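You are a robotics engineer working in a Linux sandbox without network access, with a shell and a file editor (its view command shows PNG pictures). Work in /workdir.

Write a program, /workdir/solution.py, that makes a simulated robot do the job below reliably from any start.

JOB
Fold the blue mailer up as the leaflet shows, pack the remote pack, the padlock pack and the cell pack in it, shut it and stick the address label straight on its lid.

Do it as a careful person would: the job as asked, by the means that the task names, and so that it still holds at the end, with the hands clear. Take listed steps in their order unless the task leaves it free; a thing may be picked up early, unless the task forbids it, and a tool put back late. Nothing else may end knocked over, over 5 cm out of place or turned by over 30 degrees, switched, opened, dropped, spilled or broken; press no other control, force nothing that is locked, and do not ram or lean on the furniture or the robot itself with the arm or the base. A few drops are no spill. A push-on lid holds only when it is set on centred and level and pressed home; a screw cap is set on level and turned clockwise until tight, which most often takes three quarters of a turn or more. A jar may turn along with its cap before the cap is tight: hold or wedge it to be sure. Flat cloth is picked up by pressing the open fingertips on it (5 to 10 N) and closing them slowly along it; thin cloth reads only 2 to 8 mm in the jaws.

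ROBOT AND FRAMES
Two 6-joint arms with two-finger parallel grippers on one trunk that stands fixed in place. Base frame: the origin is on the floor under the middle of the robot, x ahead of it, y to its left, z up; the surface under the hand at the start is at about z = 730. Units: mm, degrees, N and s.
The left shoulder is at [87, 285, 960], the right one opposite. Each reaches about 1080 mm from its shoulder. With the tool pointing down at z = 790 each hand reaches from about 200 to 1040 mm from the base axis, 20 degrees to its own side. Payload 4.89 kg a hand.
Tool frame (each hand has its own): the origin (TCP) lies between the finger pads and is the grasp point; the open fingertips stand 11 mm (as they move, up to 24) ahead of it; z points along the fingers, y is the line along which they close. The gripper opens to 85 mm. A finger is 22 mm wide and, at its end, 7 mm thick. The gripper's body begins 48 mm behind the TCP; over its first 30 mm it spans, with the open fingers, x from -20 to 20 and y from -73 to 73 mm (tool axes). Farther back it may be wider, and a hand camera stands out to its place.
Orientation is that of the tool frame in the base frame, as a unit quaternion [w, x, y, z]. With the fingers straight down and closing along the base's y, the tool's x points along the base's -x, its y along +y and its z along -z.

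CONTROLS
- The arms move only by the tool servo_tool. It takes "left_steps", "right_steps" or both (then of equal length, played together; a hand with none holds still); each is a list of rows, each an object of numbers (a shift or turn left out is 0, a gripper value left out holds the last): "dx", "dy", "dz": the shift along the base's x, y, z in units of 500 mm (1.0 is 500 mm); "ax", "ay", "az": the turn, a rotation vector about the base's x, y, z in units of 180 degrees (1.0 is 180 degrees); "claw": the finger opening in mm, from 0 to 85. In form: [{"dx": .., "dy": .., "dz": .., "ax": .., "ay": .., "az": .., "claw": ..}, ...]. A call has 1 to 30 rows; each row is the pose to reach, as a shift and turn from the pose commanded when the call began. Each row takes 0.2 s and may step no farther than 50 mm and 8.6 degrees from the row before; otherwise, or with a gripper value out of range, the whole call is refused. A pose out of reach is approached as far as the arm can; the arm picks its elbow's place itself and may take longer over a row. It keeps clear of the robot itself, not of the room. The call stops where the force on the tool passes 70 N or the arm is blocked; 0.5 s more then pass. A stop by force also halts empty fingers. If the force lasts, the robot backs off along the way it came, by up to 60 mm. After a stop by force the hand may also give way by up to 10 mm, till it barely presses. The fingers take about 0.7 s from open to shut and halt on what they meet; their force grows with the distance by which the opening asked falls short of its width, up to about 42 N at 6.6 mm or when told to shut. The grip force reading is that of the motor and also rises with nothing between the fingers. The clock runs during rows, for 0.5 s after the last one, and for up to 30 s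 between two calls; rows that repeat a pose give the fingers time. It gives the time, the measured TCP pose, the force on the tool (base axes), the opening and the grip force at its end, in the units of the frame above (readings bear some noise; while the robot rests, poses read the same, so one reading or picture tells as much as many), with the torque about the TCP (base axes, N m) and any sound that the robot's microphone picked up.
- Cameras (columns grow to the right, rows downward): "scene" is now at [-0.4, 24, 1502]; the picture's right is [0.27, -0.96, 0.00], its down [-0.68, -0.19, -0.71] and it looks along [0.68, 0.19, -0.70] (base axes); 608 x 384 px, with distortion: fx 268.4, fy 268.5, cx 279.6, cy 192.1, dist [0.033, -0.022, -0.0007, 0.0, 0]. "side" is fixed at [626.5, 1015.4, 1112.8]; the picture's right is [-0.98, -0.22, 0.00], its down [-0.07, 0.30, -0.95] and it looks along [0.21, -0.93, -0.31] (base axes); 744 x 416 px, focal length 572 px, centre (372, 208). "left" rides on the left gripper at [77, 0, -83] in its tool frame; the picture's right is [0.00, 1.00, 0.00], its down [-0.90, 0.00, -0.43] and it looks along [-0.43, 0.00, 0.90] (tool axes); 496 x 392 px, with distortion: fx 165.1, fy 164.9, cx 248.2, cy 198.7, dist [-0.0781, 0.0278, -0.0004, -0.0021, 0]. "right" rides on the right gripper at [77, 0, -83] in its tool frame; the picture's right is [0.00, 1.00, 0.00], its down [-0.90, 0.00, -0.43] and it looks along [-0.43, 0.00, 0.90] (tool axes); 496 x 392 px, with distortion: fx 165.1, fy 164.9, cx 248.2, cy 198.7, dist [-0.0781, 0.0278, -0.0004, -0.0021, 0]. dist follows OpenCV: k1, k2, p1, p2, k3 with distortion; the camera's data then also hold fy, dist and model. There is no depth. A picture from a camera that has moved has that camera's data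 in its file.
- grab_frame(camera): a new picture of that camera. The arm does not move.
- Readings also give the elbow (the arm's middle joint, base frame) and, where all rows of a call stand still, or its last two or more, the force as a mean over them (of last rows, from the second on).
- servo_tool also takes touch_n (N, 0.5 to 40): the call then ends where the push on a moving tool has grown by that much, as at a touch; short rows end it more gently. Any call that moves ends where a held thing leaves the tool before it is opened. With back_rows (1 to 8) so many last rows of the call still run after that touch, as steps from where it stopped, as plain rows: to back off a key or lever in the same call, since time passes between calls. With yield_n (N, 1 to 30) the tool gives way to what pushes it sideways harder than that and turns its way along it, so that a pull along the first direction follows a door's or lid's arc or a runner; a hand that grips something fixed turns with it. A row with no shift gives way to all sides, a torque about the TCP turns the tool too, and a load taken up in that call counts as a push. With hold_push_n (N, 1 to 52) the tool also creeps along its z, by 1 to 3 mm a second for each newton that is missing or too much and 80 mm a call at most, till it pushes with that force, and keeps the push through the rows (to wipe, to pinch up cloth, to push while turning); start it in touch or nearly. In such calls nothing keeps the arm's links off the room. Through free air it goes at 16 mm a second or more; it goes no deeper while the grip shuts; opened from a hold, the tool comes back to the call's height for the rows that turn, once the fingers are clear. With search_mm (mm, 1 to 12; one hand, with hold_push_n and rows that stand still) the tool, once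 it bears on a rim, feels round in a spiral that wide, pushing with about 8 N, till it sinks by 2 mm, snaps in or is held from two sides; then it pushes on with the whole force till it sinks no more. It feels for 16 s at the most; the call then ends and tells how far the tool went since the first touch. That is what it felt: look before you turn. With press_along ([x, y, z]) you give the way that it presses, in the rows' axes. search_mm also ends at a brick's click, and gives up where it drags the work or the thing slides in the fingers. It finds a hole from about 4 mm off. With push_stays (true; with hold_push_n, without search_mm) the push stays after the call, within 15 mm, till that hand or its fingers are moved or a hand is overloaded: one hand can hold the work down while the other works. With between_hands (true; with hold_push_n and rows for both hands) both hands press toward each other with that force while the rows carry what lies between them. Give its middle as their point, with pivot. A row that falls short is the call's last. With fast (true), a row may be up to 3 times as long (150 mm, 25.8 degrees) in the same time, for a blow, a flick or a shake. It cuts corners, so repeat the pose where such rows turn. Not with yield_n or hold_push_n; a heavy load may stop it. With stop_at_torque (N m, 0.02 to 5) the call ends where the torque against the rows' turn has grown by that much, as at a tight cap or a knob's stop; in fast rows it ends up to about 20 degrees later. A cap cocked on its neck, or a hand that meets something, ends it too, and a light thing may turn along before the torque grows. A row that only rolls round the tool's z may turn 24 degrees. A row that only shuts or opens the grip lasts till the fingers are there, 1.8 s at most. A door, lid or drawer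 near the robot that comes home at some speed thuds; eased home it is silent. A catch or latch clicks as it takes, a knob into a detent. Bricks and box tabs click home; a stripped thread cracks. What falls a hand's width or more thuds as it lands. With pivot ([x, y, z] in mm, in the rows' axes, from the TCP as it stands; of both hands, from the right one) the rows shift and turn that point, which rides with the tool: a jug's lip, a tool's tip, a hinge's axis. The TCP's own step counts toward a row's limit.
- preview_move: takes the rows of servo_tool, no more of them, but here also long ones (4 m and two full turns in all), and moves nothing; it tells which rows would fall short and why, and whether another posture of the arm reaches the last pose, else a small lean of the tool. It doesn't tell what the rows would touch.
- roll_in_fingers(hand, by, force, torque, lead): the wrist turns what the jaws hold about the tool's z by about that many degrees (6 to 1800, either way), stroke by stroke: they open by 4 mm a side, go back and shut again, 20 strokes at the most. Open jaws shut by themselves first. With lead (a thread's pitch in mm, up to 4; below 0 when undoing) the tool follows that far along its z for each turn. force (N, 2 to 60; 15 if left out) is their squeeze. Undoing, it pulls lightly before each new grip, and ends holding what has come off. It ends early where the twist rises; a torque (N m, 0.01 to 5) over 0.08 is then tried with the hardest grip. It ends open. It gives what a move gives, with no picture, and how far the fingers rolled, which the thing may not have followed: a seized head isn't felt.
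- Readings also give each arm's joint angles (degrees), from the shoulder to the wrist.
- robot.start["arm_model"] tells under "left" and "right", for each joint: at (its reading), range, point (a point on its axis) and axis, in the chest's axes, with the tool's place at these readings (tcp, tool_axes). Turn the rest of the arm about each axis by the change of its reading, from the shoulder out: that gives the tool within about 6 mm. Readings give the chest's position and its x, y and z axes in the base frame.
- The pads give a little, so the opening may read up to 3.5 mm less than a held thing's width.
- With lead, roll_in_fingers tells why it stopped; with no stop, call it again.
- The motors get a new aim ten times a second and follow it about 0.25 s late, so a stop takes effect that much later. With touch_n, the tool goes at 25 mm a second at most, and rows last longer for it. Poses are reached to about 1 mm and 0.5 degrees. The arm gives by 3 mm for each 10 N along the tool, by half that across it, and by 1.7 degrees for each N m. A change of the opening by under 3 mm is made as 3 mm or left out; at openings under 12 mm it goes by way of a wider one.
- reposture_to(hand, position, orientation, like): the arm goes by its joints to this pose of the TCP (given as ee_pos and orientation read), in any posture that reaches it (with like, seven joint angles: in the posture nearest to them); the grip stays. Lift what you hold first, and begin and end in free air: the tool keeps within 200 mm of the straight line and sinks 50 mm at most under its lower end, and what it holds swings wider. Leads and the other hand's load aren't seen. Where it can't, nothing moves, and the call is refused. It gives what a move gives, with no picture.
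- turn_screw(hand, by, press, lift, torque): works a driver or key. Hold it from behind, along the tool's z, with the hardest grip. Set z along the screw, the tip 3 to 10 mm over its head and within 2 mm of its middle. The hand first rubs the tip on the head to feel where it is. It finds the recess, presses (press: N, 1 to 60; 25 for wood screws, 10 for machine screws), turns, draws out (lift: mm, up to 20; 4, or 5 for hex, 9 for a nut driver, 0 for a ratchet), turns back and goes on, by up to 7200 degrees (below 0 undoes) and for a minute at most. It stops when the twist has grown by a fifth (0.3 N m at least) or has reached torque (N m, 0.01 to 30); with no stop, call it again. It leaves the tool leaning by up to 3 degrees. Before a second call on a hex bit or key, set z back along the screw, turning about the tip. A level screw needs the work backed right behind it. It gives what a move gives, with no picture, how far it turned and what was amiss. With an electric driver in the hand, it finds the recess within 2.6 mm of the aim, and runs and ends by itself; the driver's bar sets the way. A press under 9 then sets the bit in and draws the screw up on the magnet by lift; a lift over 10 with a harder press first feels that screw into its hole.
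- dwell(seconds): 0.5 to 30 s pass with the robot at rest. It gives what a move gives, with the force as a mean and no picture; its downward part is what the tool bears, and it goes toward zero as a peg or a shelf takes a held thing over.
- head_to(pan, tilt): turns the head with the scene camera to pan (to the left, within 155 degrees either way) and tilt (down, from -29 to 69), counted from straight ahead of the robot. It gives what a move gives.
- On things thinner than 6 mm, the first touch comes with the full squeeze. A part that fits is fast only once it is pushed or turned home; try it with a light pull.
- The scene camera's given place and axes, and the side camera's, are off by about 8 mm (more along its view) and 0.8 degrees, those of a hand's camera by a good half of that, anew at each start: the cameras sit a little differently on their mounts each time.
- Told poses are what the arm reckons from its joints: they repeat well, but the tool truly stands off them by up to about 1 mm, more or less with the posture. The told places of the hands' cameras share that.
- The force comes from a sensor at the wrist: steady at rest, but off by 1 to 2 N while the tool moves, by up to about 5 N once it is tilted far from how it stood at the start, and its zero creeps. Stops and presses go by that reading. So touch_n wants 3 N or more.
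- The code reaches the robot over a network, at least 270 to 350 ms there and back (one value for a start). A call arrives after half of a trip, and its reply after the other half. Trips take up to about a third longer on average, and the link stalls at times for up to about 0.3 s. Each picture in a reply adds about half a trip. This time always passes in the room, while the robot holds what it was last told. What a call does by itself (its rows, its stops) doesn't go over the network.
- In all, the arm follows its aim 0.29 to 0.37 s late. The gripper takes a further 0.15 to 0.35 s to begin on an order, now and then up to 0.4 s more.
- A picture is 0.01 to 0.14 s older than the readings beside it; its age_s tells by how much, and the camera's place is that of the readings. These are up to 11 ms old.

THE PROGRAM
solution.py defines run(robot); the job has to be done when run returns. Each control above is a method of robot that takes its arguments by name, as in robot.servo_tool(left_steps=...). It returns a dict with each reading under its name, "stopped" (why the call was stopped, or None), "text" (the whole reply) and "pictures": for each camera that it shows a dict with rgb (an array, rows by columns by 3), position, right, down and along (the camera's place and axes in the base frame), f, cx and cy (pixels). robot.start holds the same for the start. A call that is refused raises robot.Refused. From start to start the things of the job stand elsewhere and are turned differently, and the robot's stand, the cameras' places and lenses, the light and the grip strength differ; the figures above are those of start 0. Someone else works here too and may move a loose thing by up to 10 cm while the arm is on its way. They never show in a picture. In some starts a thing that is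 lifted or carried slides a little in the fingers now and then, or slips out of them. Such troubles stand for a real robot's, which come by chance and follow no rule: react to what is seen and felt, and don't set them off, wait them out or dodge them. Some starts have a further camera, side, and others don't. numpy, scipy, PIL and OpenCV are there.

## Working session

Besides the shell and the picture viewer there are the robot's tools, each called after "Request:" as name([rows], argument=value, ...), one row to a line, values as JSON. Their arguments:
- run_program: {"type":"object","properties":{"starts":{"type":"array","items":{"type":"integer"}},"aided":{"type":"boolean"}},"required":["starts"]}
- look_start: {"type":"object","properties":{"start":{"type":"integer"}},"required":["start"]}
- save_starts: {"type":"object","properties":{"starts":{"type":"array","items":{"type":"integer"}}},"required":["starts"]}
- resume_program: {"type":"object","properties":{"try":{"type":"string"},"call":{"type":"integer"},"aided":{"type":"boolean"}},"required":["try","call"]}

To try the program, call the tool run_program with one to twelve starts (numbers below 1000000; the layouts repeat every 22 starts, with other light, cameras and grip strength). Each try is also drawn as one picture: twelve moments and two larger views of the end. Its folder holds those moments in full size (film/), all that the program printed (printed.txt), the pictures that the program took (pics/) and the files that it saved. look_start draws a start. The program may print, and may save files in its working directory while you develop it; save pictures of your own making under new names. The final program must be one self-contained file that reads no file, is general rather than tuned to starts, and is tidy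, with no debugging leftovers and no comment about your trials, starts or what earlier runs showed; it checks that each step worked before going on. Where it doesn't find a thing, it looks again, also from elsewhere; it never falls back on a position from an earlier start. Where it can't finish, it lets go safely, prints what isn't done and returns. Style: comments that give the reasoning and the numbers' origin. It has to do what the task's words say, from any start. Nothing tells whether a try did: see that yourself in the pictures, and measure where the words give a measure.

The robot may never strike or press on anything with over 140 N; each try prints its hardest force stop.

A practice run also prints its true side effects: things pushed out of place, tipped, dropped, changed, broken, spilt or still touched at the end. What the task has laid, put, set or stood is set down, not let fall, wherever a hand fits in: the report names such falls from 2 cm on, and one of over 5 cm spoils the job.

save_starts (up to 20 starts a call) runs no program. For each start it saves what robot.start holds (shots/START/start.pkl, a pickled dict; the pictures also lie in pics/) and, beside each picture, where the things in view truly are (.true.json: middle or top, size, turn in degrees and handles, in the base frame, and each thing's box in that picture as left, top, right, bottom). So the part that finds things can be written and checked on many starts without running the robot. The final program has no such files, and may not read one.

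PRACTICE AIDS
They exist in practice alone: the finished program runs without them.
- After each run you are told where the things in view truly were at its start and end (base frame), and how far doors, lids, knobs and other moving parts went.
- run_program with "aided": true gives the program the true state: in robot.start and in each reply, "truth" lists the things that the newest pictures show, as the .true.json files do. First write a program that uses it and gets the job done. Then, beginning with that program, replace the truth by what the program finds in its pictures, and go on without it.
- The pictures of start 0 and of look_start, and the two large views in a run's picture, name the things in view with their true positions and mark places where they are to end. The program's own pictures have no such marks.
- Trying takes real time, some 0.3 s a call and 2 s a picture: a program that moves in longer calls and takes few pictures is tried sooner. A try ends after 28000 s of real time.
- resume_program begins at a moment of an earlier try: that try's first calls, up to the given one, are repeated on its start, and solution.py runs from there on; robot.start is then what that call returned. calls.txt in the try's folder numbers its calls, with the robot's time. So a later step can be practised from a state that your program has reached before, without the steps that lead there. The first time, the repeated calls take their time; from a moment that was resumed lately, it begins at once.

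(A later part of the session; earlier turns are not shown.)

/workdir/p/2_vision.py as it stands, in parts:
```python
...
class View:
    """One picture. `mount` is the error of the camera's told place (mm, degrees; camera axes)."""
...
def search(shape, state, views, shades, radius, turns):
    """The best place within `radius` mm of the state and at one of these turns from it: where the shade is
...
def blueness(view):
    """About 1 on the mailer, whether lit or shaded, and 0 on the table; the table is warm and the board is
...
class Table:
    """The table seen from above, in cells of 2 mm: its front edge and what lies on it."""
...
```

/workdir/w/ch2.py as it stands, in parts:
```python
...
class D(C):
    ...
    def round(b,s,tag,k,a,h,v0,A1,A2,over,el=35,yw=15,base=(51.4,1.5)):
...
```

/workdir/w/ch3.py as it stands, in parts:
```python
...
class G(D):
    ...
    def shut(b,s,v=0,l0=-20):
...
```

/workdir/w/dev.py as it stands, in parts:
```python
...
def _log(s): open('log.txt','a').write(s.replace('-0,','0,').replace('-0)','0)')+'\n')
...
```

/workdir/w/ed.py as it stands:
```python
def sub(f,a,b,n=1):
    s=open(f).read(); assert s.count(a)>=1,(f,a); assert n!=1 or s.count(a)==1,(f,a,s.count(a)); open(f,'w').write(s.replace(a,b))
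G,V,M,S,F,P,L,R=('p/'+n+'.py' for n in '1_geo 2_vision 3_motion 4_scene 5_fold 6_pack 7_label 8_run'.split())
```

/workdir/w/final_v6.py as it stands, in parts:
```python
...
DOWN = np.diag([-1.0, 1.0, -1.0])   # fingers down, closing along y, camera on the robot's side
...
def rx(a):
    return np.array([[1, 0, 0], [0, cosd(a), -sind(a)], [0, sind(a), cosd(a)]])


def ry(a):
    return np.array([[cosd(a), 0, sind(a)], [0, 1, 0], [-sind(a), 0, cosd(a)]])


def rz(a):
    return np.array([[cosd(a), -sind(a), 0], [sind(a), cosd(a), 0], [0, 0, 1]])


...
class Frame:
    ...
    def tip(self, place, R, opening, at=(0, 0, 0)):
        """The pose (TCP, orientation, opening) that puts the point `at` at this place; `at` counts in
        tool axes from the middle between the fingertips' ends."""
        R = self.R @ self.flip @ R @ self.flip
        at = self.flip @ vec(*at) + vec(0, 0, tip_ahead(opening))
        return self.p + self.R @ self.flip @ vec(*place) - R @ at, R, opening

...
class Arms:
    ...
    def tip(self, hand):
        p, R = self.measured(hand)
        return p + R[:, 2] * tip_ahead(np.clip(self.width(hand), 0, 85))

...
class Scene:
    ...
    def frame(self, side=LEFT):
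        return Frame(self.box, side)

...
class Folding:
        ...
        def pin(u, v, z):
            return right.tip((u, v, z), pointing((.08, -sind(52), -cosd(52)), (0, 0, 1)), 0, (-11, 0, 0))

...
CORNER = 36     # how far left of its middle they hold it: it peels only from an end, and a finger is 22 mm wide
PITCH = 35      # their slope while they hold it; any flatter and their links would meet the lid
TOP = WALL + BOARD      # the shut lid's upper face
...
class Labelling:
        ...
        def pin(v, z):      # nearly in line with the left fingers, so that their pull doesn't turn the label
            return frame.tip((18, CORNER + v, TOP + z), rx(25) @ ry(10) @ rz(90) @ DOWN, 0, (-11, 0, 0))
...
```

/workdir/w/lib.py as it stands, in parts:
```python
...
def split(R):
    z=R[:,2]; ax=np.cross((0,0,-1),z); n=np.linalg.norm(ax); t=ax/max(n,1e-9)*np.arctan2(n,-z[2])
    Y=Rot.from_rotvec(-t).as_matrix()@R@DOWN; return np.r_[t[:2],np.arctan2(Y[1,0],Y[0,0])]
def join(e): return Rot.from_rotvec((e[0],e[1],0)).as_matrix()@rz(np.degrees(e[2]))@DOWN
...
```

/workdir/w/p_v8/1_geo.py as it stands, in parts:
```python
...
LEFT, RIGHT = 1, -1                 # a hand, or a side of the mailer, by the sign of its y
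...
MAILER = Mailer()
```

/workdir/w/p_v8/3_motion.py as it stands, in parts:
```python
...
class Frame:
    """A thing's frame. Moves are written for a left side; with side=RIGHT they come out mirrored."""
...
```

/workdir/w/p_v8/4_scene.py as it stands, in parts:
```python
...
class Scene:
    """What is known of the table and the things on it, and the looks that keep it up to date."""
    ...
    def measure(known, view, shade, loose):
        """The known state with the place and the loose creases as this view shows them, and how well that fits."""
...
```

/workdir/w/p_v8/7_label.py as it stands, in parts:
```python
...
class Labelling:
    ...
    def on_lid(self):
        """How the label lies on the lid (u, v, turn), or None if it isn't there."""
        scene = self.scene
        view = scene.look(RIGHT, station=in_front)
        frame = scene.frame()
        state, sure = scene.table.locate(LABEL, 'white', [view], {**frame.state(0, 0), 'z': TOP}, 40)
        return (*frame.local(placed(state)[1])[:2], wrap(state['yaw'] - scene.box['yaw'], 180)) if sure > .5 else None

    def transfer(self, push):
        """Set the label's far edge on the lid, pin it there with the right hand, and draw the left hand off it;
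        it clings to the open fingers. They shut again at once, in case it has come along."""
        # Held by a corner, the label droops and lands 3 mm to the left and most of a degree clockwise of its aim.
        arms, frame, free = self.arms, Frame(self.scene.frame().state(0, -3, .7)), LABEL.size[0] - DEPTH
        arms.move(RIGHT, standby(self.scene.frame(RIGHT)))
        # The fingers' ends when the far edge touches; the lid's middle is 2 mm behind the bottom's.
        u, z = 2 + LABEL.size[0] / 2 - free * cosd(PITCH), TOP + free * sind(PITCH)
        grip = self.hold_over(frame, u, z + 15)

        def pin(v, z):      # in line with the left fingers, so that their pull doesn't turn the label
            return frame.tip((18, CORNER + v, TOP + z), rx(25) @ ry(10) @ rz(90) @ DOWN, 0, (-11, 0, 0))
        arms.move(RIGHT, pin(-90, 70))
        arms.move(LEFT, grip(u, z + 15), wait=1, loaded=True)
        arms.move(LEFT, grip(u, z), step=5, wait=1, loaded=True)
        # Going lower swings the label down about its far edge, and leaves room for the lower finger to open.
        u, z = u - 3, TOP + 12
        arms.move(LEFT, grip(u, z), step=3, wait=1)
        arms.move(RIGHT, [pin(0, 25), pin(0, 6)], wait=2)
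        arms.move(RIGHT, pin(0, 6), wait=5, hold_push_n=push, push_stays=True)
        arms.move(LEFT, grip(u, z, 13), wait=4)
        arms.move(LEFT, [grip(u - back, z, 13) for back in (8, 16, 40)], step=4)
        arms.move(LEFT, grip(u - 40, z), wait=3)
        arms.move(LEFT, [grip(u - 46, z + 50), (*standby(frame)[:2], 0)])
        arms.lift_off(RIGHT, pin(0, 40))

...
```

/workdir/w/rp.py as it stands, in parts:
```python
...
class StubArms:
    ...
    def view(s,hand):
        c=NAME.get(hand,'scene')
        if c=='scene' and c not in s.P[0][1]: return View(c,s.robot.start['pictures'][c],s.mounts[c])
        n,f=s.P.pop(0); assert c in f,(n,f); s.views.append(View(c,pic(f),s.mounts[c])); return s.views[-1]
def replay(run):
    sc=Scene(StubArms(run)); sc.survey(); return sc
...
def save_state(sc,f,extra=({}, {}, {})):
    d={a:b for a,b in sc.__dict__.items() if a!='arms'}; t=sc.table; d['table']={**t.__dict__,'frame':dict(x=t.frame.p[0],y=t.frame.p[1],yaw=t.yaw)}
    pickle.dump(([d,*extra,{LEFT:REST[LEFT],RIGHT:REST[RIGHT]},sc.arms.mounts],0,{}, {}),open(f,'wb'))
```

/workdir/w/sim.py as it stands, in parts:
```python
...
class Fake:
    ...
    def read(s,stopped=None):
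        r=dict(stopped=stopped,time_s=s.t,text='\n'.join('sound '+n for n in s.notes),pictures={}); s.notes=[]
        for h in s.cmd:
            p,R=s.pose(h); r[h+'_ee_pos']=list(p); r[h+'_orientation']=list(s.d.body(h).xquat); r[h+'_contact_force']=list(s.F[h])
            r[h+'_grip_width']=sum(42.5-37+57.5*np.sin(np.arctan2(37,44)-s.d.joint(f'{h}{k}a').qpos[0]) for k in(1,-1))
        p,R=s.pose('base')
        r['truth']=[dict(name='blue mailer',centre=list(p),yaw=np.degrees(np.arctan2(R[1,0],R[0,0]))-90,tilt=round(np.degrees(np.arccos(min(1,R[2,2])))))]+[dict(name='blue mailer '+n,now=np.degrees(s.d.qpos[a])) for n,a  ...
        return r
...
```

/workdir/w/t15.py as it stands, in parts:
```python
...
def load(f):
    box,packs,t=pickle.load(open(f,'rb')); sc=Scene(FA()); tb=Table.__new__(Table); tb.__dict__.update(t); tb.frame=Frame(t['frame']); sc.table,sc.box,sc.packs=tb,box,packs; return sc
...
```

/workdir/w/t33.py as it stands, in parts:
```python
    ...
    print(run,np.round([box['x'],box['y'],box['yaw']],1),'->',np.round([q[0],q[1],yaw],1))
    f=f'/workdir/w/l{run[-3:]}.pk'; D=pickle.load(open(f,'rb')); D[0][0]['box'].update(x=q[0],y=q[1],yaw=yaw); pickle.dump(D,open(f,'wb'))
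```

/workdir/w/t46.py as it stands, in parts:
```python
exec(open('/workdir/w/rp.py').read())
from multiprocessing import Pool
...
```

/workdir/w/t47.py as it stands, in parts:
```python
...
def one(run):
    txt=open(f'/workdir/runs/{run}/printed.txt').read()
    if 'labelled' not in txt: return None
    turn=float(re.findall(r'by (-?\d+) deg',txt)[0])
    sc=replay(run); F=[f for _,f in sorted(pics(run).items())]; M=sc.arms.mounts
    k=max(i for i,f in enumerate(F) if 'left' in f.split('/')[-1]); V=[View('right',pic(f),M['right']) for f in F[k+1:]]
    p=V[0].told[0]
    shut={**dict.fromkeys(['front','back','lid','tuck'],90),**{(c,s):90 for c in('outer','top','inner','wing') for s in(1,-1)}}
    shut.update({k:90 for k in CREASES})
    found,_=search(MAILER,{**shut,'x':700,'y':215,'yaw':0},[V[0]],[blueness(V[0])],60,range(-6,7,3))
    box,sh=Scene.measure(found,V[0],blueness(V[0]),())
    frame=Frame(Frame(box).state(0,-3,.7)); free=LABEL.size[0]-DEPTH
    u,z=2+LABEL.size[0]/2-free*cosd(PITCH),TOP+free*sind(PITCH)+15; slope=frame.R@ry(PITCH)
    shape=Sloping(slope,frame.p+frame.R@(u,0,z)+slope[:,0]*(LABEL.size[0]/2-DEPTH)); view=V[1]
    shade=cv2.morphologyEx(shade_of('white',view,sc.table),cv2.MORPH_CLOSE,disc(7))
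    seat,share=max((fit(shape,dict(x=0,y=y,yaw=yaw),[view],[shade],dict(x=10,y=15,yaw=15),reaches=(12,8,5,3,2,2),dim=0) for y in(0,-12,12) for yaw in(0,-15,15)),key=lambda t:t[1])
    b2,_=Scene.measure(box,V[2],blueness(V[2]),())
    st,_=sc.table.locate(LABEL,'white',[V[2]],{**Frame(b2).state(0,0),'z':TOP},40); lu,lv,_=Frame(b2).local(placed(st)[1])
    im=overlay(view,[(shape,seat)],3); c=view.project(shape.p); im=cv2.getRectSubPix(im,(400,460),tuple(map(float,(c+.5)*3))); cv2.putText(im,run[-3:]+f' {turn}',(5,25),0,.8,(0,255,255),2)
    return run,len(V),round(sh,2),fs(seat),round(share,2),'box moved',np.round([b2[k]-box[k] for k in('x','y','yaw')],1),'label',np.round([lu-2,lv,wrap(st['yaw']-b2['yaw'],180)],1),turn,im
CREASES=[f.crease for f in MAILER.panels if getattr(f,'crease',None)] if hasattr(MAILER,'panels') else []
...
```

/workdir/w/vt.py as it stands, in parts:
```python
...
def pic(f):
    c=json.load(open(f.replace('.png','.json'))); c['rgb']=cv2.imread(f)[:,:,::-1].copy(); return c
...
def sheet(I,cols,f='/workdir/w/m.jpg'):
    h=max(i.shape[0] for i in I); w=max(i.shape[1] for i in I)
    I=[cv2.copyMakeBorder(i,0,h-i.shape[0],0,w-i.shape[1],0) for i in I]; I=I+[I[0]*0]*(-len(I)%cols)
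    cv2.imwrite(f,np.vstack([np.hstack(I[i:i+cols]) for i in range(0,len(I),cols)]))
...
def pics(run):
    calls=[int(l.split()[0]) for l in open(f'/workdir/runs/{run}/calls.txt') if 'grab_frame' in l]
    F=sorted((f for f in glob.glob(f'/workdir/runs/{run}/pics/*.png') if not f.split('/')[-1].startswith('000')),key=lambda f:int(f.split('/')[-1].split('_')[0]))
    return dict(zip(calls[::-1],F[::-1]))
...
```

```bash
cd /workdir; sed -n 140,174p p/1_geo.py; python3 - <<'E'
s=open('/workdir/w/t47.py').read()
import re
s=s.replace("    shut={**dict.fromkeys(['front','back','lid','tuck'],90),**{(c,s):90 for c in('outer','top','inner','wing') for s in(1,-1)}}\n    shut.update({k:90 for k in CREASES})\n","    shut={p[0]:90 for p in MAILER.panels}\n")
s=re.sub(r"CREASES=.*\n","",s)
open('/workdir/w/t47.py','w').write(s)
E
time python3 w/t47.py 083 084
```

```text
class Mailer:
    """The blank as a tree of panels. A state holds each crease's angle under the panel's name."""

    def __init__(self):
        self.panels = []
        self.add('bottom', None, (0, 0), None, rectangle(-HALF_U, HALF_U, -HALF_V, HALF_V))
        self.add('front', 'bottom', (-HALF_U, 0), ry,
                 [(0, -EAR_V), (0, EAR_V), (-62, EAR_V), (-62, 9), (-52, 6), (-52, -6), (-62, -9), (-62, -EAR_V)])
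        self.add('back', 'bottom', (HALF_U, 0), lambda a: ry(-a), rectangle(0, WALL, -EAR_V, EAR_V))
        self.add('lid', 'back', (WALL, 0), lambda a: ry(-a), rectangle(0, LID, -WING_V, WING_V))
        self.add('tuck', 'lid', (LID, 0), lambda a: ry(-a),
                 [(0, -77), (40, -77), (53, -71), (59, -57), (59, 57), (53, 71), (40, 77), (0, 77)])
        for s in (LEFT, RIGHT):
            def side(name, parent, at, corners, s=s):
                self.add((name, s), parent, (0, s * at), lambda a: rx(s * a), [(u, s * v) for u, v in corners])
            ear = [(3.6, 0), (3.2, 42), (5, 46), (43, 46), (58.2, 22), (58.5, 0)]
            side('front ear', 'front', EAR_V, [(-u, v) for u, v in ear])
            side('back ear', 'back', EAR_V, ear)
            side('wing', 'lid', WING_V, [(2, 0), (5, 14), (14, 29), (28, 43), (46.5, 53.5), (76, 53.5), (95, 0)])
            side('outer', 'bottom', HALF_V, rectangle(-52.5, 52.5, 0, 63))
            side('strip', ('outer', s), 63, rectangle(-48.7, 48.7, 0, STRIP))
            side('inner', ('strip', s), STRIP, [(-48.7, 0), (48.7, 0), (45, 61.2), (-45, 61.2)])

    def add(self, name, parent, at, hinge, corners):
        self.panels.append((name, parent, vec(*at, 0), hinge, Face(corners, BOARD)))

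    def faces(self, state):
        R, p = placed(state)
        frames = {'bottom': (R, p + R[:, 2] * BOARD / 2)}
        for name, parent, at, hinge, _ in self.panels[1:]:
            R, p = frames[parent]
            frames[name] = R @ hinge(state.get(name, 0)), p + R @ at
        return [(face, *frames[name]) for name, _, _, _, face in self.panels]


083_start192 5 0.71 x=0.4 y=-2.5 yaw=-1.7 0.59 box moved [ 0.1  0.1 -0.1] label [1.2 1.6 0.3] 0.0
083_start193 5 0.73 x=-0.2 y=-4.3 yaw=-0.8 0.61 box moved [0.1 0.9 0.1] label [1.4 0.7 0.4] 0.0
083_start195 5 0.89 x=2.5 y=-3.5 yaw=-1.2 0.63 box moved [-0.3  0.2 -0.1] label [-2.8  1.  -0.4] -0.0
083_start196 5 0.89 x=3.5 y=-4.3 yaw=-1.2 0.65 box moved [0.1 0.1 0. ] label [-2.   0.2  0.6] 0.0
083_start197 5 0.8 x=0.0 y=-4.4 yaw=-0.5 0.64 box moved [0.  0.1 0.1] label [-1.  -0.2  0.5] 0.0
083_start198 5 0.88 x=1.6 y=-2.3 yaw=-1.3 0.65 box moved [ 0.1 -0.   0. ] label [-1.  -0.6  0.5] 1.0
083_start199 5 0.84 x=0.6 y=-3.0 yaw=-2.2 0.62 box moved [ 0.   0.4 -0. ] label [-2.1  0.3  0.5] 0.0
083_start200 5 0.86 x=2.8 y=-4.8 yaw=-1.0 0.74 box moved [-0.2  0.1  0. ] label [-1.   0.6 -0. ] -0.0
083_start201 5 0.87 x=1.4 y=-2.9 yaw=-1.0 0.65 box moved [-0.3 -0.1 -0. ] label [-1.9 -0.1  0.5] 1.0
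083_start202 5 0.83 x=0.8 y=-3.0 yaw=-1.2 0.66 box moved [-0.6 -0.3  0.1] label [-0.8  1.5 -0.9] -1.0
083_start203 5 0.87 x=1.6 y=-4.9 yaw=-1.4 0.63 box moved [ 0.1  0.  -0.1] label [-2.8  0.5 -2.6] -2.0
084_start173 5 0.86 x=3.3 y=-4.8 yaw=-0.5 0.68 box moved [ 0.1 -0.1 -0. ] label [-2.7  1.  -0.3] 0.0
084_start174 5 0.76 x=-0.0 y=-2.4 yaw=-1.1 0.55 box moved [-0.2  0.2  0.1] label [-0.1  0.7 -0.6] -0.0
084_start175 5 0.74 x=0.9 y=-4.3 yaw=-1.9 0.62 box moved [ 0.2 -0.1 -0. ] label [-0.3  0.8 -1.5] -2.0
084_start177 5 0.86 x=1.5 y=-2.8 yaw=-0.7 0.58 box moved [-0.1 -0.   0. ] label [-2.9  1.  -4.5] -5.0
084_start178 5 0.91 x=2.5 y=-3.6 yaw=-1.1 0.64 box moved [ 0.   0.2 -0. ] label [-2.2  0.3  0.7] 0.0
084_start179 5 0.91 x=1.6 y=-2.3 yaw=-1.4 0.63 box moved [ 0.2  0.5 -0.2] label [-1.3 -0.7  0.3] 0.0
084_start180 5 0.87 x=-0.9 y=-4.1 yaw=-0.9 0.6 box moved [ 0.2 -0.2 -0.1] label [-0.6  1.6  0.3] 0.0
084_start181 5 0.89 x=-0.2 y=-6.0 yaw=-1.2 0.62 box moved [-0.1  0.2  0. ] label [-1.6  1.9  0.2] 0.0
084_start182 5 0.9 x=1.7 y=-1.6 yaw=-0.3 0.62 box moved [ 0.2  0.2 -0.1] label [-2.8  0.1 -1.1] -1.0
084_start183 5 0.87 x=1.3 y=-2.8 yaw=-0.2 0.64 box moved [-0.1  0.1 -0. ] label [-2.   0.6 -1.8] -2.0
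084_start194 5 0.85 x=1.8 y=-4.1 yaw=-1.6 0.6 box moved [ 0.1  0.3 -0.1] label [-2.3  0.7  1.4] 1.0
real	0m28.748s
user	0m54.869s
sys	0m1.328s
```

```bash
cd /workdir; cat w/dev.py; echo ------; cat w/x.py; echo; grep -n "^ACROSS" p/*.py
```

```text
# ======== DEV ONLY
import sys as _sys, os as _os, pickle as _pk, traceback as _tb
FINE=()
_SH={'left':'L','right':'R','front':'f','back':'b','ear':'E','wall':'','outer':'O','inner':'I','top':'T','lid':'lid','wing':'W','flap':''}
def _log(s): open('log.txt','a').write(s.replace('-0,','0,').replace('-0)','0)')+'\n')
def _V(v): return '('+','.join(f'{x:.0f}' for x in v)+')'
def _key(n):
    w=n.split()[2:]; s={'left':LEFT,'right':RIGHT}.get(w[0])
    if s is None: return w[0]
    w=' '.join(w[1:]); return ({'outer wall':'outer','inner wall':'inner','wall top':'strip','lid wing':'wing'}.get(w,w),s)
def _ks(k): return k if isinstance(k,str) else 'LR'[k[1]<0]+''.join(x[0] for x in k[0].split())
class _Spy:
    def __init__(s,robot):
        s.r=robot; s.start=robot.start; s.Refused=robot.Refused; s.n=0; s.T={}; s.A={}; s.upd(robot.start); s.old={}; s.job=None; s.last=robot.start
    def upd(s,r):
        if 'truth' in r: s.fresh={_key(t['name']) for t in r['truth'] if 'now' in t and t['name'].startswith('blue')}
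        for t in r.get('truth',[]):
            if 'now' in t:
                if t['name'].startswith('blue'): s.A[_key(t['name'])]=t['now']
            else: s.T[t['name']]=t
    def box(s):
        m=s.T.get('blue mailer')
        return m and dict(x=m['centre'][0],y=m['centre'][1],yaw=wrap(m['yaw']+90))
    def where(s):
        f=_sys._getframe(2); out=[]
        while f:
            if type(f.f_locals.get('self')).__name__ in('Scene','Folding','Packing','Labelling'): out.append(f'{f.f_code.co_name}{f.f_lineno-f.f_code.co_firstlineno}')
            f=f.f_back
        return out[0] if out else ''
    def __getattr__(s,name):
        def call(**kw):
            r=getattr(s.r,name)(**kw); s.n+=1; s.upd(r)
            if name=='grab_frame': s.pic=s.n
            if name in('grab_frame','preview_move'): return r
            s.last=r; b=s.job and (s.job[0].box); F=Frame(dict(x=b['x'],y=b['y'],yaw=b['yaw'])) if b else ROOM; o=f'#{s.n} {s.where()}'
            for h in NAME:
                w,x,y,z=r[NAME[h]+'_orientation']; W=r[NAME[h]+'_grip_width']; f=vec(*r[NAME[h]+'_contact_force'])
                tip=vec(*r[NAME[h]+'_ee_pos'])+Rotation.from_quat([x,y,z,w]).as_matrix()[:,2]*tip_ahead(np.clip(W,0,85))
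                if NAME[h]+'_steps' in kw: o+=f" {'LR'[h<0]}{_V(F.local(tip))}w{W:.0f}"
                if np.linalg.norm(f)>4.5: o+=f" F{'LR'[h<0]}{_V(f@F.R)}"
            if r.get('stopped'): o+=' STOP:'+re.sub(r'stopped |; the commanded.*|\(\w+ hand\)','',r['stopped'])[:70]
            for l in r['text'].split('\n'):
                if any(k in l for k in('sound','heard','short','click','reach')): o+=' |'+l[:150]
            now={_ks(k):v for k,v in s.A.items()}; m=s.T.get('blue mailer')
            if m:
                now['M']=np.r_[F.local(vec(*m['centre'])),wrap(m['yaw']+90-bearing(F.R[:,0])),m['tilt']]
                for n,k in(('remote pack','rem'),('padlock pack','pad'),('cell pack','cell'),('address label','lab')):
                    t=s.T.get(n)
                    if t: now[k]=np.r_[t['centre'],t['yaw'],t['tilt']]
                if np.max(np.abs(v-s.old.get(k,0*v)))>=(.3 if k in FINE else 2):
                    s.old[k]=v
                    if k in('rem','pad','cell','lab'): v=np.r_[F.local(v[:3]),wrap(v[3]+90-bearing(F.R[:,0]),180),v[4]]
                    o+=f' {k}={v:.{int(k in FINE)}f}' if np.isscalar(v) else f' {k}{_V(v)}'
            if hasattr(type(s.r),'report'): o+=s.r.report()
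            _log(o); return r
        return call
_measure=Scene.measure
def _spy_measure(state,view,shade,loose):
    got,share=_measure(state,view,shade,loose); b=SPY.box()
    if getattr(SPY,'seen',0)!=SPY.pic: _pk.dump((state,view.camera,view.mount.copy(),loose,b and {**b,**SPY.A}),open(f'look{SPY.pic:03d}.pk','wb'))
    o=f'  look#{SPY.pic}{"b"*(getattr(SPY,"seen",0)==SPY.pic)} {share:.2f}'; SPY.seen=SPY.pic
    if b:
        o+=f" err({got['x']-b['x']:.1f},{got['y']-b['y']:.1f},{got['yaw']-b['yaw']:.1f})"+''.join(f' {_ks(k)}={got[k]:.0f}/{SPY.A.get(k,-999):.0f}'+'?'*(k not in SPY.fresh) for k in loose)
        if CHEAT and (share<.4 or apart(got,b)>6): got={**got,**b}; share=.9; o+=' CHEAT'
    else: o+=f" ({got['x']:.1f},{got['y']:.1f},{got['yaw']:.1f})"+''.join(f' {_ks(k)}={got[k]:.0f}' for k in loose)
    _log(o); return got,share
Scene.measure=staticmethod(_spy_measure)
_locate=Table.locate
def _spy_locate(self,block,colour,views,state,radius):
    got,sure=_locate(self,block,colour,views,state,radius)
    if _sys._getframe(1).f_code.co_name!='find' or type(_sys._getframe(1).f_locals['self']).__name__!='Table':
        n='address label' if block is LABEL else next(k for k,v in PACKS.items() if v[0] is block); t=SPY.T.get(n); o=f'  see#{SPY.pic} {n[:3]} {sure:.2f}'
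        if t:
            b=dict(x=t['centre'][0],y=t['centre'][1],yaw=wrap(t['yaw']+90,180)); e=(got['x']-b['x'],got['y']-b['y'],wrap(got['yaw']-b['yaw'],180)); o+=' err(%.1f,%.1f,%.1f)'%e
            _pk.dump((n,state,views[0].camera,views[0].mount.copy(),radius,b),open(f'see{SPY.pic:03d}.pk','wb'))
            if CHEAT and (sure<.5 or np.abs(e).max()>5): got={**got,**b}; sure=1; o+=' CHEAT'
        _log(o)
    return got,sure
Table.locate=_spy_locate
_plan=plan
def plan(*job):
    if RESUME:
        D,SPY.n,SPY.T,SPY.A=_pk.load(open(RESUME[0],'rb'))
        job[0].arms.mounts.update(D.pop()); aim=D.pop(); job[0].arms.aim=aim
        for o,d in zip(job,D):
            if 'table' in d and d['table']: t=Table.__new__(Table); t.__dict__.update(d['table']); t.frame=Frame(t.frame); d['table']=t
            o.__dict__.update(d)
    SPY.job=job; out=[]
    if globals().get('CUSTOM'):
        SPY.n=globals().get('CALL',SPY.n); SPY.upd(SPY.start); job[0].arms.resync(NAME)
        def custom():
            try: CUSTOM(*job)
            except Exception as e: _log('EXC '+repr(e)+' @ '+' < '.join(f'{f.name}:{f.lineno}' for f in _tb.extract_tb(e.__traceback__)[:0:-1][:4]))
            job[0].let_go=lambda:None
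        return [('custom',custom)]
    for k,(what,step) in enumerate(_plan(*job)):
        def logged(k=k,what=what,step=step):
            D=[{a:b for a,b in o.__dict__.items() if a not in('scene','arms','folding')} for o in job]
            if D[0]['table']: t=D[0]['table']; D[0]['table']={**t.__dict__,'frame':dict(x=t.frame.p[0],y=t.frame.p[1],yaw=t.yaw)}
            try: _os.path.exists(f'state{k}.pk') or _pk.dump((D+[job[0].arms.aim,job[0].arms.mounts],SPY.n,SPY.T,SPY.A),open(f'state{k}.pk','wb'))
            except Exception as e: _log(f'no state: {e}')
            _log(f"== {k} {what} after call {SPY.n} t={SPY.last['time_s']:.0f}")
            try: step()
            except Exception as e: _log('EXC '+repr(e)+' @ '+' < '.join(f'{f.name}:{f.lineno}' for f in _tb.extract_tb(e.__traceback__)[:0:-1][:4])); raise
        if (not RESUME or k>=RESUME[1]) and k<=UPTO: out.append((what,logged))
    return out
_run=run
def run(robot):
    global SPY
    SPY=_Spy(robot); _run(SPY); _log(f"== end call {SPY.n} t={SPY.last['time_s']:.0f}")
------
import glob as _g
FINE=('lab',)
PINV=-1
def _V(v): return '('+','.join(f'{x:.1f}' for x in v)+')'
_k=_os.getcwd()
def CUSTOM(scene,folding,packing,labelling):
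    arms=scene.arms
    # pick the saved state whose box lies nearest to the true one, by the time of the resumed moment
    t=SPY.start['time_s']; name=min(TIMES,key=lambda n:abs(TIMES[n]-t)); D=_pk.load(open(f'/workdir/w/l{name}.pk','rb'))[0]
    scene.box=D[0]['box']; arms.mounts.update(D[-1]); tb=Table.__new__(Table); tb.__dict__.update(D[0]['table']); tb.frame=Frame(tb.frame); scene.table=tb
    frame=scene.frame(); arms.aim[LEFT]=(*arms.aim[LEFT][:2],0); arms.aim[RIGHT]=(*arms.aim[RIGHT][:2],0)
    p,R,_=arms.aim[LEFT]; x=frame.R[:,0]
    def grip(back,up,o=0): return p-back*x+(0,0,up),R,o
    def pin(v, z): return frame.tip((18, CORNER + v, TOP + z), rx(25) @ ry(10) @ rz(90) @ DOWN, 0, (-11, 0, 0))
    arms.move(RIGHT, [pin(PINV, 25), pin(PINV, 6)], wait=2)
    arms.move(RIGHT, pin(PINV, 6), wait=5, hold_push_n=8, push_stays=True)
    arms.move(LEFT, grip(0,0,13), wait=4)
    arms.move(LEFT, [grip(back,0,13) for back in (8, 16, 40)], step=4)
    arms.move(LEFT, grip(40,0), wait=3)
    arms.move(LEFT, [grip(46,50), (*standby(frame)[:2], 0)])
    arms.lift_off(RIGHT, pin(PINV, 40))
    _log(name+' '+str(np.round(labelling.on_lid(),1)))
TIMES= {'160': 823.4, '163': 911.9, '169': 825.6, '159': 857.1}

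p/5_fold.py:8:ACROSS = rz(-90) @ DOWN     # fingers down and closing along u, the camera on the hand's own side
```

```bash
cd /workdir; cat > w/t48.py <<'E'
exec(open('/workdir/w/rp.py').read())
for run in sys.argv[1:]:
    sc=replay(run); P=sorted(pics(run).items()); k=max(i for i,(n,f) in enumerate(P) if 'left' in f.split('/')[-1]); n,f=P[k+1]
    v=View('right',pic(f),sc.arms.mounts['right']); shut={p[0]:90 for p in MAILER.panels}
    found,_=search(MAILER,{**shut,'x':700,'y':215,'yaw':0},[v],[blueness(v)],60,range(-6,7,3))
    for _ in range(2): found,sh=Scene.measure(found,v,blueness(v),())
    sc.box=found; save_state(sc,f'/workdir/w/l{run[-3:]}.pk')
    t=[l for l in open(f'/workdir/runs/{run}/calls.txt') if l.split()[0]==str(n)][0]; print(run,t.strip(),sh,found['x'],found['y'],found['yaw'])
E
python3 w/t48.py 084_start177 083_start203 084_start183 084_start175
cat > w/x.py <<'E'
FINE=('lab',)
def _V(v): return '('+','.join(f'{x:.1f}' for x in v)+')'
def CUSTOM(scene,folding,packing,labelling):
    arms=scene.arms
    t=SPY.start['time_s']; name=min(TIMES,key=lambda n:abs(TIMES[n]-t)); D=_pk.load(open(f'/workdir/w/l{name}.pk','rb'))[0]
    scene.box=D[0]['box']; arms.mounts.update(D[-1]); tb=Table.__new__(Table); tb.__dict__.update(D[0]['table']); tb.frame=Frame(tb.frame); scene.table=tb
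    arms.aim[LEFT]=(*arms.aim[LEFT][:2],0); arms.aim[RIGHT]=(*arms.aim[RIGHT][:2],85)
    labelling.transfer(8)
    print(name,np.round(labelling.on_lid(),1))
TIMES={'177':800.9}
E
w/build dev "$(cat w/x.py)"
```

```text
084_start177 409 800.9 s grab_frame 0.8620689655172413 719.3319358512115 222.10403414069344 -0.26468315164734474
083_start203 421 838.8 s grab_frame 0.8695652173913043 686.2846722033995 217.04159391147834 0.9130431101133001
084_start183 394 761.2 s grab_frame 0.860655737704918 686.6959260896448 216.14056576398414 0.0023588057545816726
084_start175 437 850.7 s grab_frame 0.7391304347826086 720.5015773498462 215.539325780213 1.074900259171544
```

Request:
resume_program(try="084_start177", call=409, aided=true)

```text
start 177: the program ran to its end; ended at 844 s after 17 calls; force stops 0; side effects: none; picture: runs/085_start177/film.png
truly, at the start (base frame, mm): blue mailer middle [754.0, 283.0, 731.0], turned -104.0 degrees; remote pack middle [760.0, -53.0, 739.0], turned 91.0 degrees; blue mailer inside top [758.0, 282.0, 733.0], turned -104.0 degrees; padlock pack middle [923.0, 15.0, 738.0], turned -31.0 degrees; cell pack middle [1010.0, 44.0, 738.0], turned 101.0 degrees; address label middle [970.0, 467.0, 806.0], turned -76.0 degrees; blue mailer left front ear middle [701.0, 412.0, 731.0], turned to -0.0 degrees (shut 90.0, open 0.0); blue mailer front wall middle [674.0, 302.0, 731.0], turned to 0.0 degrees (shut 90.0, open 0.0); blue mailer right inner wall middle [709.0, 95.0, 731.0], turned to -0.0 degrees (shut 90.0, open 0.0); green lead middle [777.0, -120.0, 734.0]; blue mailer right front ear middle [648.0, 193.0, 731.0], turned to -0.0 degrees (shut 90.0, open 0.0); blue mailer right wall top middle [717.0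, 128.0, 731.0], turned to -0.0 degrees (shut 90.0, open 0.0); blue mailer left outer wall middle [783.0, 405.0, 731.0], turned to -0.0 degrees (shut 90.0, open 0.0); blue mailer left wall top middle [791.0, 439.0, 731.0], turned to -0.0 degrees (shut 90.0, open 0.0); blue mailer right outer wall middle [725.0, 162.0, 731.0], turned to -0.0 degrees (shut 90.0, open 0.0); black lead middle [777.0, -225.0, 734.0]
truly, at the end (base frame, mm): blue mailer middle [719.0, 220.0, 731.0], turned -90.0 degrees; remote pack middle [727.0, 269.0, 742.0], turned 89.0 degrees; blue mailer inside top [723.0, 220.0, 733.0], turned -90.0 degrees; padlock pack middle [726.0, 171.0, 741.0], turned -90.0 degrees; cell pack middle [726.0, 216.0, 741.0], turned 89.0 degrees; address label middle [720.0, 221.0, 794.0], turned -95.0 degrees; blue mailer lid middle [720.0, 220.0, 792.0], turned to 91.5 degrees (shut 90.0, open 0.0); blue mailer right wall top middle [719.0, 130.0, 794.0], turned to 91.2 degrees (shut 90.0, open 0.0); blue mailer tuck flap middle [670.0, 220.0, 762.0], turned to 88.1 degrees (shut 90.0, open 0.0); blue mailer front wall middle [667.0, 220.0, 763.0], turned to 89.3 degrees (shut 90.0, open 0.0); blue mailer left wall top middle [719.0, 310.0, 794.0], turned to 93.4 degrees (shut 90.0, open 0.0); blue mailer back wall middle [770.0, 220.0, 763.0], turned to 91.1 degrees (shut 90.0, open 0.0); blue mailer right lid wing middle [721.0, 138.0, 769.0], turned to 89.0 degrees (shut 90.0, open 0.0); blue mailer right inner wall middle [719.0, 134.0, 764.0], turned to 88.1 degrees (shut 90.0, open 0.0); blue mailer left lid wing middle [721.0, 302.0, 769.0], turned to 90.8 degrees (shut 90.0, open 0.0); blue mailer right front ear middle [690.0, 130.0, 762.0], turned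 to 89.4 degrees (shut 90.0, open 0.0)
truly, parts that move: blue mailer left front ear turns from 90 (shut) to 0 (open) degrees: -0 at the start, -0 to 171.1 on the way, 89.4 at the end; blue mailer front wall turns from 90 (shut) to 0 (open) degrees: 0 at the start, 0 to 95.2 on the way, 89.3 at the end; blue mailer right inner wall turns from 90 (shut) to 0 (open) degrees: -0 at the start, -0 to 109.6 on the way, 88.1 at the end; blue mailer right front ear turns from 90 (shut) to 0 (open) degrees: -0 at the start, -0 to 172 on the way, 89.4 at the end; blue mailer right wall top turns from 90 (shut) to 0 (open) degrees: -0 at the start, -0 to 99.2 on the way, 91.2 at the end; blue mailer left outer wall turns from 90 (shut) to 0 (open) degrees: -0 at the start, -0 to 90.4 on the way, 89.6 at the end; blue mailer left wall top turns from 90 (shut) to 0 (open) degrees: -0 at the start, -0 to 99.3 on the way, 93.4 at the end; blue mailer right outer wall turns from 90 (shut) to 0 (open) degrees: -0 at the start, -0 to 90.4 on the way, 89.6 at the end
177 [-1.2  0.8 -5.2]
The mailer is folded, packed, shut and labelled.
```

```bash
cd /workdir; cat runs/085_start177/log.txt | cut -c1-200; ls runs/085_start177/film; ls runs/085_start177/pics | head -50 | tr '\n' ' '
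```

```text
#1 transfer5 R(-54.9,-185.4,203.6)w85 lid=91 Rs=91 tuck=88 front=89 Rw=89 Ls=93 back=91 Ri=88 Ro=90 Rfe=89 Rbe=90 M(-0.3,-2.1,1.0,0.3,0.0) rem(7.5,45.9,12.0,-0.7,0.0) pad(6.9,-51.1,11.0,0.3,0.0) cell(
#2 hold_over7 L(-4.7,32.8,100.2)w0 Lw=91 Li=86 Lfe=89 Lo=90 Lbe=90 lab(5.7,-4.1,88.0,-3.7,35.0)
#3 view_from1 R(55.6,9.7,156.3)w85 lab(5.7,-5.1,88.0,-3.7,35.0)
#5 transfer12 R(18.9,-67.4,130.8)w0 lab(5.7,-4.1,88.0,-3.7,35.0)
#6 transfer13 L(-5.8,35.6,101.1)w0 lab(4.7,-1.1,89.0,-3.7,36.0)
#7 transfer14 L(-6.0,35.9,86.1)w0 lab(6.7,-2.1,78.0,1.3,34.0)
#8 transfer17 L(-8.9,35.9,81.1)w1 FL(-5.4,1.4,4.5) lab(5.7,-2.1,75.0,1.3,26.0)
#9 transfer18 FL(-4.7,0.6,2.1) R(18.0,23.0,72.3)w0 FR(-1.9,-3.4,10.8) lab(5.7,-2.1,74.0,1.3,24.0)
#10 transfer19 FL(-4.4,0.5,2.1) R(18.0,22.9,72.3)w0 FR(-1.7,-1.1,9.3)
#11 transfer20 L(-8.9,35.8,78.8)w13 FR(-2.7,-3.2,7.8) lab(2.7,-4.1,75.0,-1.7,10.0)
#12 transfer21 L(-49.5,35.3,79.2)w13 FR(-2.1,-3.0,7.7) lab(0.7,3.9,80.0,-6.7,35.0)
#13 transfer22 L(-49.0,35.4,79.0)w0 FR(-2.2,-3.0,7.5) lab(0.7,3.9,80.0,-6.7,34.0)
#14 transfer23 L(-53.0,174.2,195.4)w0 FR(-2.3,-3.3,7.9) lab(0.7,2.9,79.0,-6.7,33.0)
#15 transfer24 R(17.1,23.4,94.0)w0 lab(0.7,-1.1,64.0,-4.7,3.0)
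#16 view_from1 R(-10.4,-9.7,144.7)w85
  look#17 0.89 err(0.3,2.3,-0.3)
  see#17 add 0.97 err(-2.0,2.2,-0.5)
== end call 17 t=844
00_0s.png
01_41s.png
02_78s.png
03_101s.png
04_143s.png
05_202s.png
06_282s.png
07_399s.png
08_548s.png
09_644s.png
10_759s.png
11_844s.png
463_right.json 463_right.png 467_right.json 467_right.png 481_right.json 481_right.png 
```

```bash
cd /workdir
cat > w/x.py <<'E'
FINE=('lab',)
def _V(v): return '('+','.join(f'{x:.1f}' for x in v)+')'
def CUSTOM(scene,folding,packing,labelling):
    arms=scene.arms; D=_pk.load(open('/workdir/w/l177.pk','rb'))[0]
    scene.box=D[0]['box']; arms.mounts.update(D[-1]); tb=Table.__new__(Table); tb.__dict__.update(D[0]['table']); tb.frame=Frame(tb.frame); scene.table=tb
    arms.aim[LEFT]=(*arms.aim[LEFT][:2],0); arms.aim[RIGHT]=(*arms.aim[RIGHT][:2],85)
    mv=arms.move
    def move(*a,**k):
        r=mv(*a,**k)
        if SPY.n>=10 and len(shots)<3: shots.append(arms.view(RIGHT)); arms.view(LEFT)
        return r
    shots=[]; arms.move=move
    labelling.transfer(8)
    print(np.round(labelling.on_lid(),1))
E
w/build dev "$(cat w/x.py)"
```

```text
(no output)
```

Request:
resume_program(try="084_start177", call=409, aided=true)

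```text
start 177: the program ran to its end; ended at 845 s after 23 calls; force stops 0; side effects: none; picture: runs/086_start177/film.png
truly, at the start (base frame, mm): blue mailer middle [754.0, 283.0, 731.0], turned -104.0 degrees; remote pack middle [760.0, -53.0, 739.0], turned 91.0 degrees; blue mailer inside top [758.0, 282.0, 733.0], turned -104.0 degrees; padlock pack middle [923.0, 15.0, 738.0], turned -31.0 degrees; cell pack middle [1010.0, 44.0, 738.0], turned 101.0 degrees; address label middle [970.0, 467.0, 806.0], turned -76.0 degrees; blue mailer left front ear middle [701.0, 412.0, 731.0], turned to -0.0 degrees (shut 90.0, open 0.0); blue mailer front wall middle [674.0, 302.0, 731.0], turned to 0.0 degrees (shut 90.0, open 0.0); blue mailer right inner wall middle [709.0, 95.0, 731.0], turned to -0.0 degrees (shut 90.0, open 0.0); green lead middle [777.0, -120.0, 734.0]; blue mailer right front ear middle [648.0, 193.0, 731.0], turned to -0.0 degrees (shut 90.0, open 0.0); blue mailer right wall top middle [717.0, 128.0, 731.0], turned to -0.0 degrees (shut 90.0, open 0.0); blue mailer left outer wall middle [783.0, 405.0, 731.0], turned to -0.0 degrees (shut 90.0, open 0.0); blue mailer left wall top middle [791.0, 439.0, 731.0], turned to -0.0 degrees (shut 90.0, open 0.0); blue mailer right outer wall middle [725.0, 162.0, 731.0], turned to -0.0 degrees (shut 90.0, open 0.0); black lead middle [777.0, -225.0, 734.0]
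truly, at the end (base frame, mm): address label middle [722.0, 221.0, 794.0], turned -91.0 degrees; blue mailer lid middle [719.0, 220.0, 792.0], turned to 91.5 degrees (shut 90.0, open 0.0); blue mailer right wall top middle [719.0, 130.0, 794.0], turned to 91.2 degrees (shut 90.0, open 0.0); blue mailer tuck flap middle [670.0, 220.0, 762.0], turned to 88.1 degrees (shut 90.0, open 0.0); blue mailer front wall middle [667.0, 220.0, 763.0], turned to 89.3 degrees (shut 90.0, open 0.0); blue mailer left wall top middle [719.0, 310.0, 794.0], turned to 93.4 degrees (shut 90.0, open 0.0); blue mailer back wall middle [770.0, 220.0, 763.0], turned to 91.2 degrees (shut 90.0, open 0.0); blue mailer right lid wing middle [720.0, 138.0, 769.0], turned to 89.0 degrees (shut 90.0, open 0.0); blue mailer right inner wall middle [719.0, 134.0, 764.0], turned to 88.1 degrees (shut 90.0, open 0.0); blue mailer left lid wing middle [721.0, 302.0, 769.0], turned to 90.8 degrees (shut 90.0, open 0.0); blue mailer right outer wall middle [719.0, 127.0, 763.0], turned to 89.6 degrees (shut 90.0, open 0.0); blue mailer left inner wall middle [719.0, 307.0, 763.0], turned to 85.9 degrees (shut 90.0, open 0.0); blue mailer left front ear middle [690.0, 310.0, 762.0], turned to 89.4 degrees (shut 90.0, open 0.0); blue mailer left outer wall middle [719.0, 314.0, 763.0], turned to 89.6 degrees (shut 90.0, open 0.0); green lead middle [777.0, -120.0, 734.0]; green plug middle [878.0, -94.0, 737.0], turned -90.0 degrees
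truly, parts that move: blue mailer left front ear turns from 90 (shut) to 0 (open) degrees: -0 at the start, -0 to 89.4 on the way, 89.4 at the end; blue mailer front wall turns from 90 (shut) to 0 (open) degrees: 0 at the start, 0 to 89.3 on the way, 89.3 at the end; blue mailer right inner wall turns from 90 (shut) to 0 (open) degrees: -0 at the start, -0 to 88.1 on the way, 88.1 at the end; blue mailer right front ear turns from 90 (shut) to 0 (open) degrees: -0 at the start, -0 to -0 on the way, -0 at the end; blue mailer right wall top turns from 90 (shut) to 0 (open) degrees: -0 at the start, -0 to 91.2 on the way, 91.2 at the end; blue mailer left outer wall turns from 90 (shut) to 0 (open) degrees: -0 at the start, -0 to 89.6 on the way, 89.6 at the end; blue mailer left wall top turns from 90 (shut) to 0 (open) degrees: -0 at the start, -0 to 93.4 on the way, 93.4 at the end; blue mailer right outer wall turns from 90 (shut) to 0 (open) degrees: -0 at the start, -0 to 89.6 on the way, 89.6 at the end
[ 0.6  0.2 -0.4]
The mailer is folded, packed, shut and labelled.
```

```bash
cd /workdir; cat > w/t49.py <<'E'
exec(open('/workdir/w/vt.py').read())
d=sorted(glob.glob('/workdir/runs/*'))[-1]; F=sorted(glob.glob(d+'/pics/*.png')); print([f.split('/')[-1] for f in F]); F=F[-7:-1]
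I=[cv2.resize(cv2.imread(f)[150:330,130:370],None,fx=2.1,fy=2.1,interpolation=cv2.INTER_CUBIC) for f in F[0::2]+F[1::2]]; sheet(I,3)
E
python3 w/t49.py
```

```text
['464_right.png', '468_right.png', '475_right.png', '476_left.png', '478_right.png', '479_left.png', '481_right.png', '482_left.png', '488_right.png']
```

View /workdir/w/m.jpg

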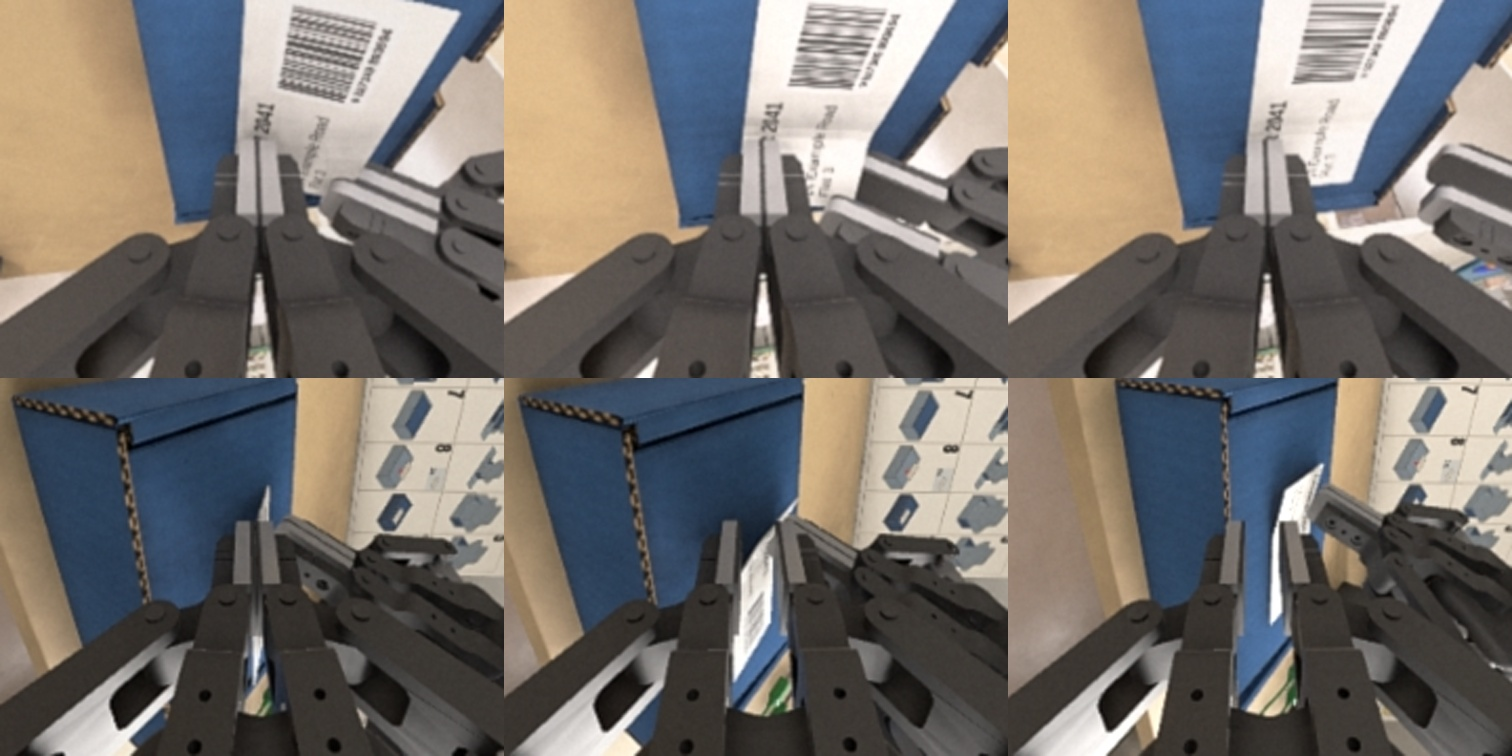

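```bash
cd /workdir; grep -n -A1 "def pin" w/final_v6.py; python3 - <<'E'
exec(open('w/ed.py').read())
sub(L,"""        def pin(v, z):      # in line with the left fingers, so that their pull doesn't turn the label
            return frame.tip((18, CORNER + v, TOP + z), rx(25) @ ry(10) @ rz(90) @ DOWN, 0, (-11, 0, 0))
""","""        def pin(v, z):      # the tips' lower edge, in line with the left fingers, lest their pull turn the label
            return frame.tip((18, PINNED + v, TOP + z), rx(25) @ ry(10) @ rz(90) @ DOWN, 0, (11, 0, 0))
""")
sub(L,"""        arms.move(RIGHT, [pin(0, 25), pin(0, 6)], wait=2)
        arms.move(RIGHT, pin(0, 6), wait=5, hold_push_n=push, push_stays=True)
""","""        arms.move(RIGHT, [pin(0, 20), pin(0, 3)], wait=2)
        arms.move(RIGHT, pin(0, 3), wait=5, hold_push_n=push, push_stays=True)
""")
sub(L,"PITCH = 35 ","PINNED = 32\nPITCH = 35 ")
E
cat > w/x.py <<'E'
FINE=('lab',)
import glob as _g
def _V(v): return '('+','.join(f'{x:.1f}' for x in v)+')'
def CUSTOM(scene,folding,packing,labelling):
    global PINNED
    arms=scene.arms; D=_pk.load(open('/workdir/w/l177.pk','rb'))[0]
    scene.box=D[0]['box']; arms.mounts.update(D[-1]); tb=Table.__new__(Table); tb.__dict__.update(D[0]['table']); tb.frame=Frame(tb.frame); scene.table=tb
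    arms.aim[LEFT]=(*arms.aim[LEFT][:2],0); arms.aim[RIGHT]=(*arms.aim[RIGHT][:2],85)
    k=sum(_os.path.exists(d+'/log.txt') and 'DONE' in open(d+'/log.txt').read() for d in _g.glob('/workdir/runs/*_start177'))
    PINNED=VARS[k%len(VARS)]
    labelling.transfer(8)
    r=np.round(labelling.on_lid(),1); print(k,PINNED,r); _log(f'DONE {PINNED} {r}')
VARS=[32,28,36]
E
w/build dev "$(cat w/x.py)"
```

```text
1047:        def pin(u, v, z):
1048-            return right.tip((u, v, z), pointing((.08, -sind(52), -cosd(52)), (0, 0, 1)), 0, (-11, 0, 0))
--
1867:        def pin(v, z):      # nearly in line with the left fingers, so that their pull doesn't turn the label
1868-            return frame.tip((18, CORNER + v, TOP + z), rx(25) @ ry(10) @ rz(90) @ DOWN, 0, (-11, 0, 0))
```

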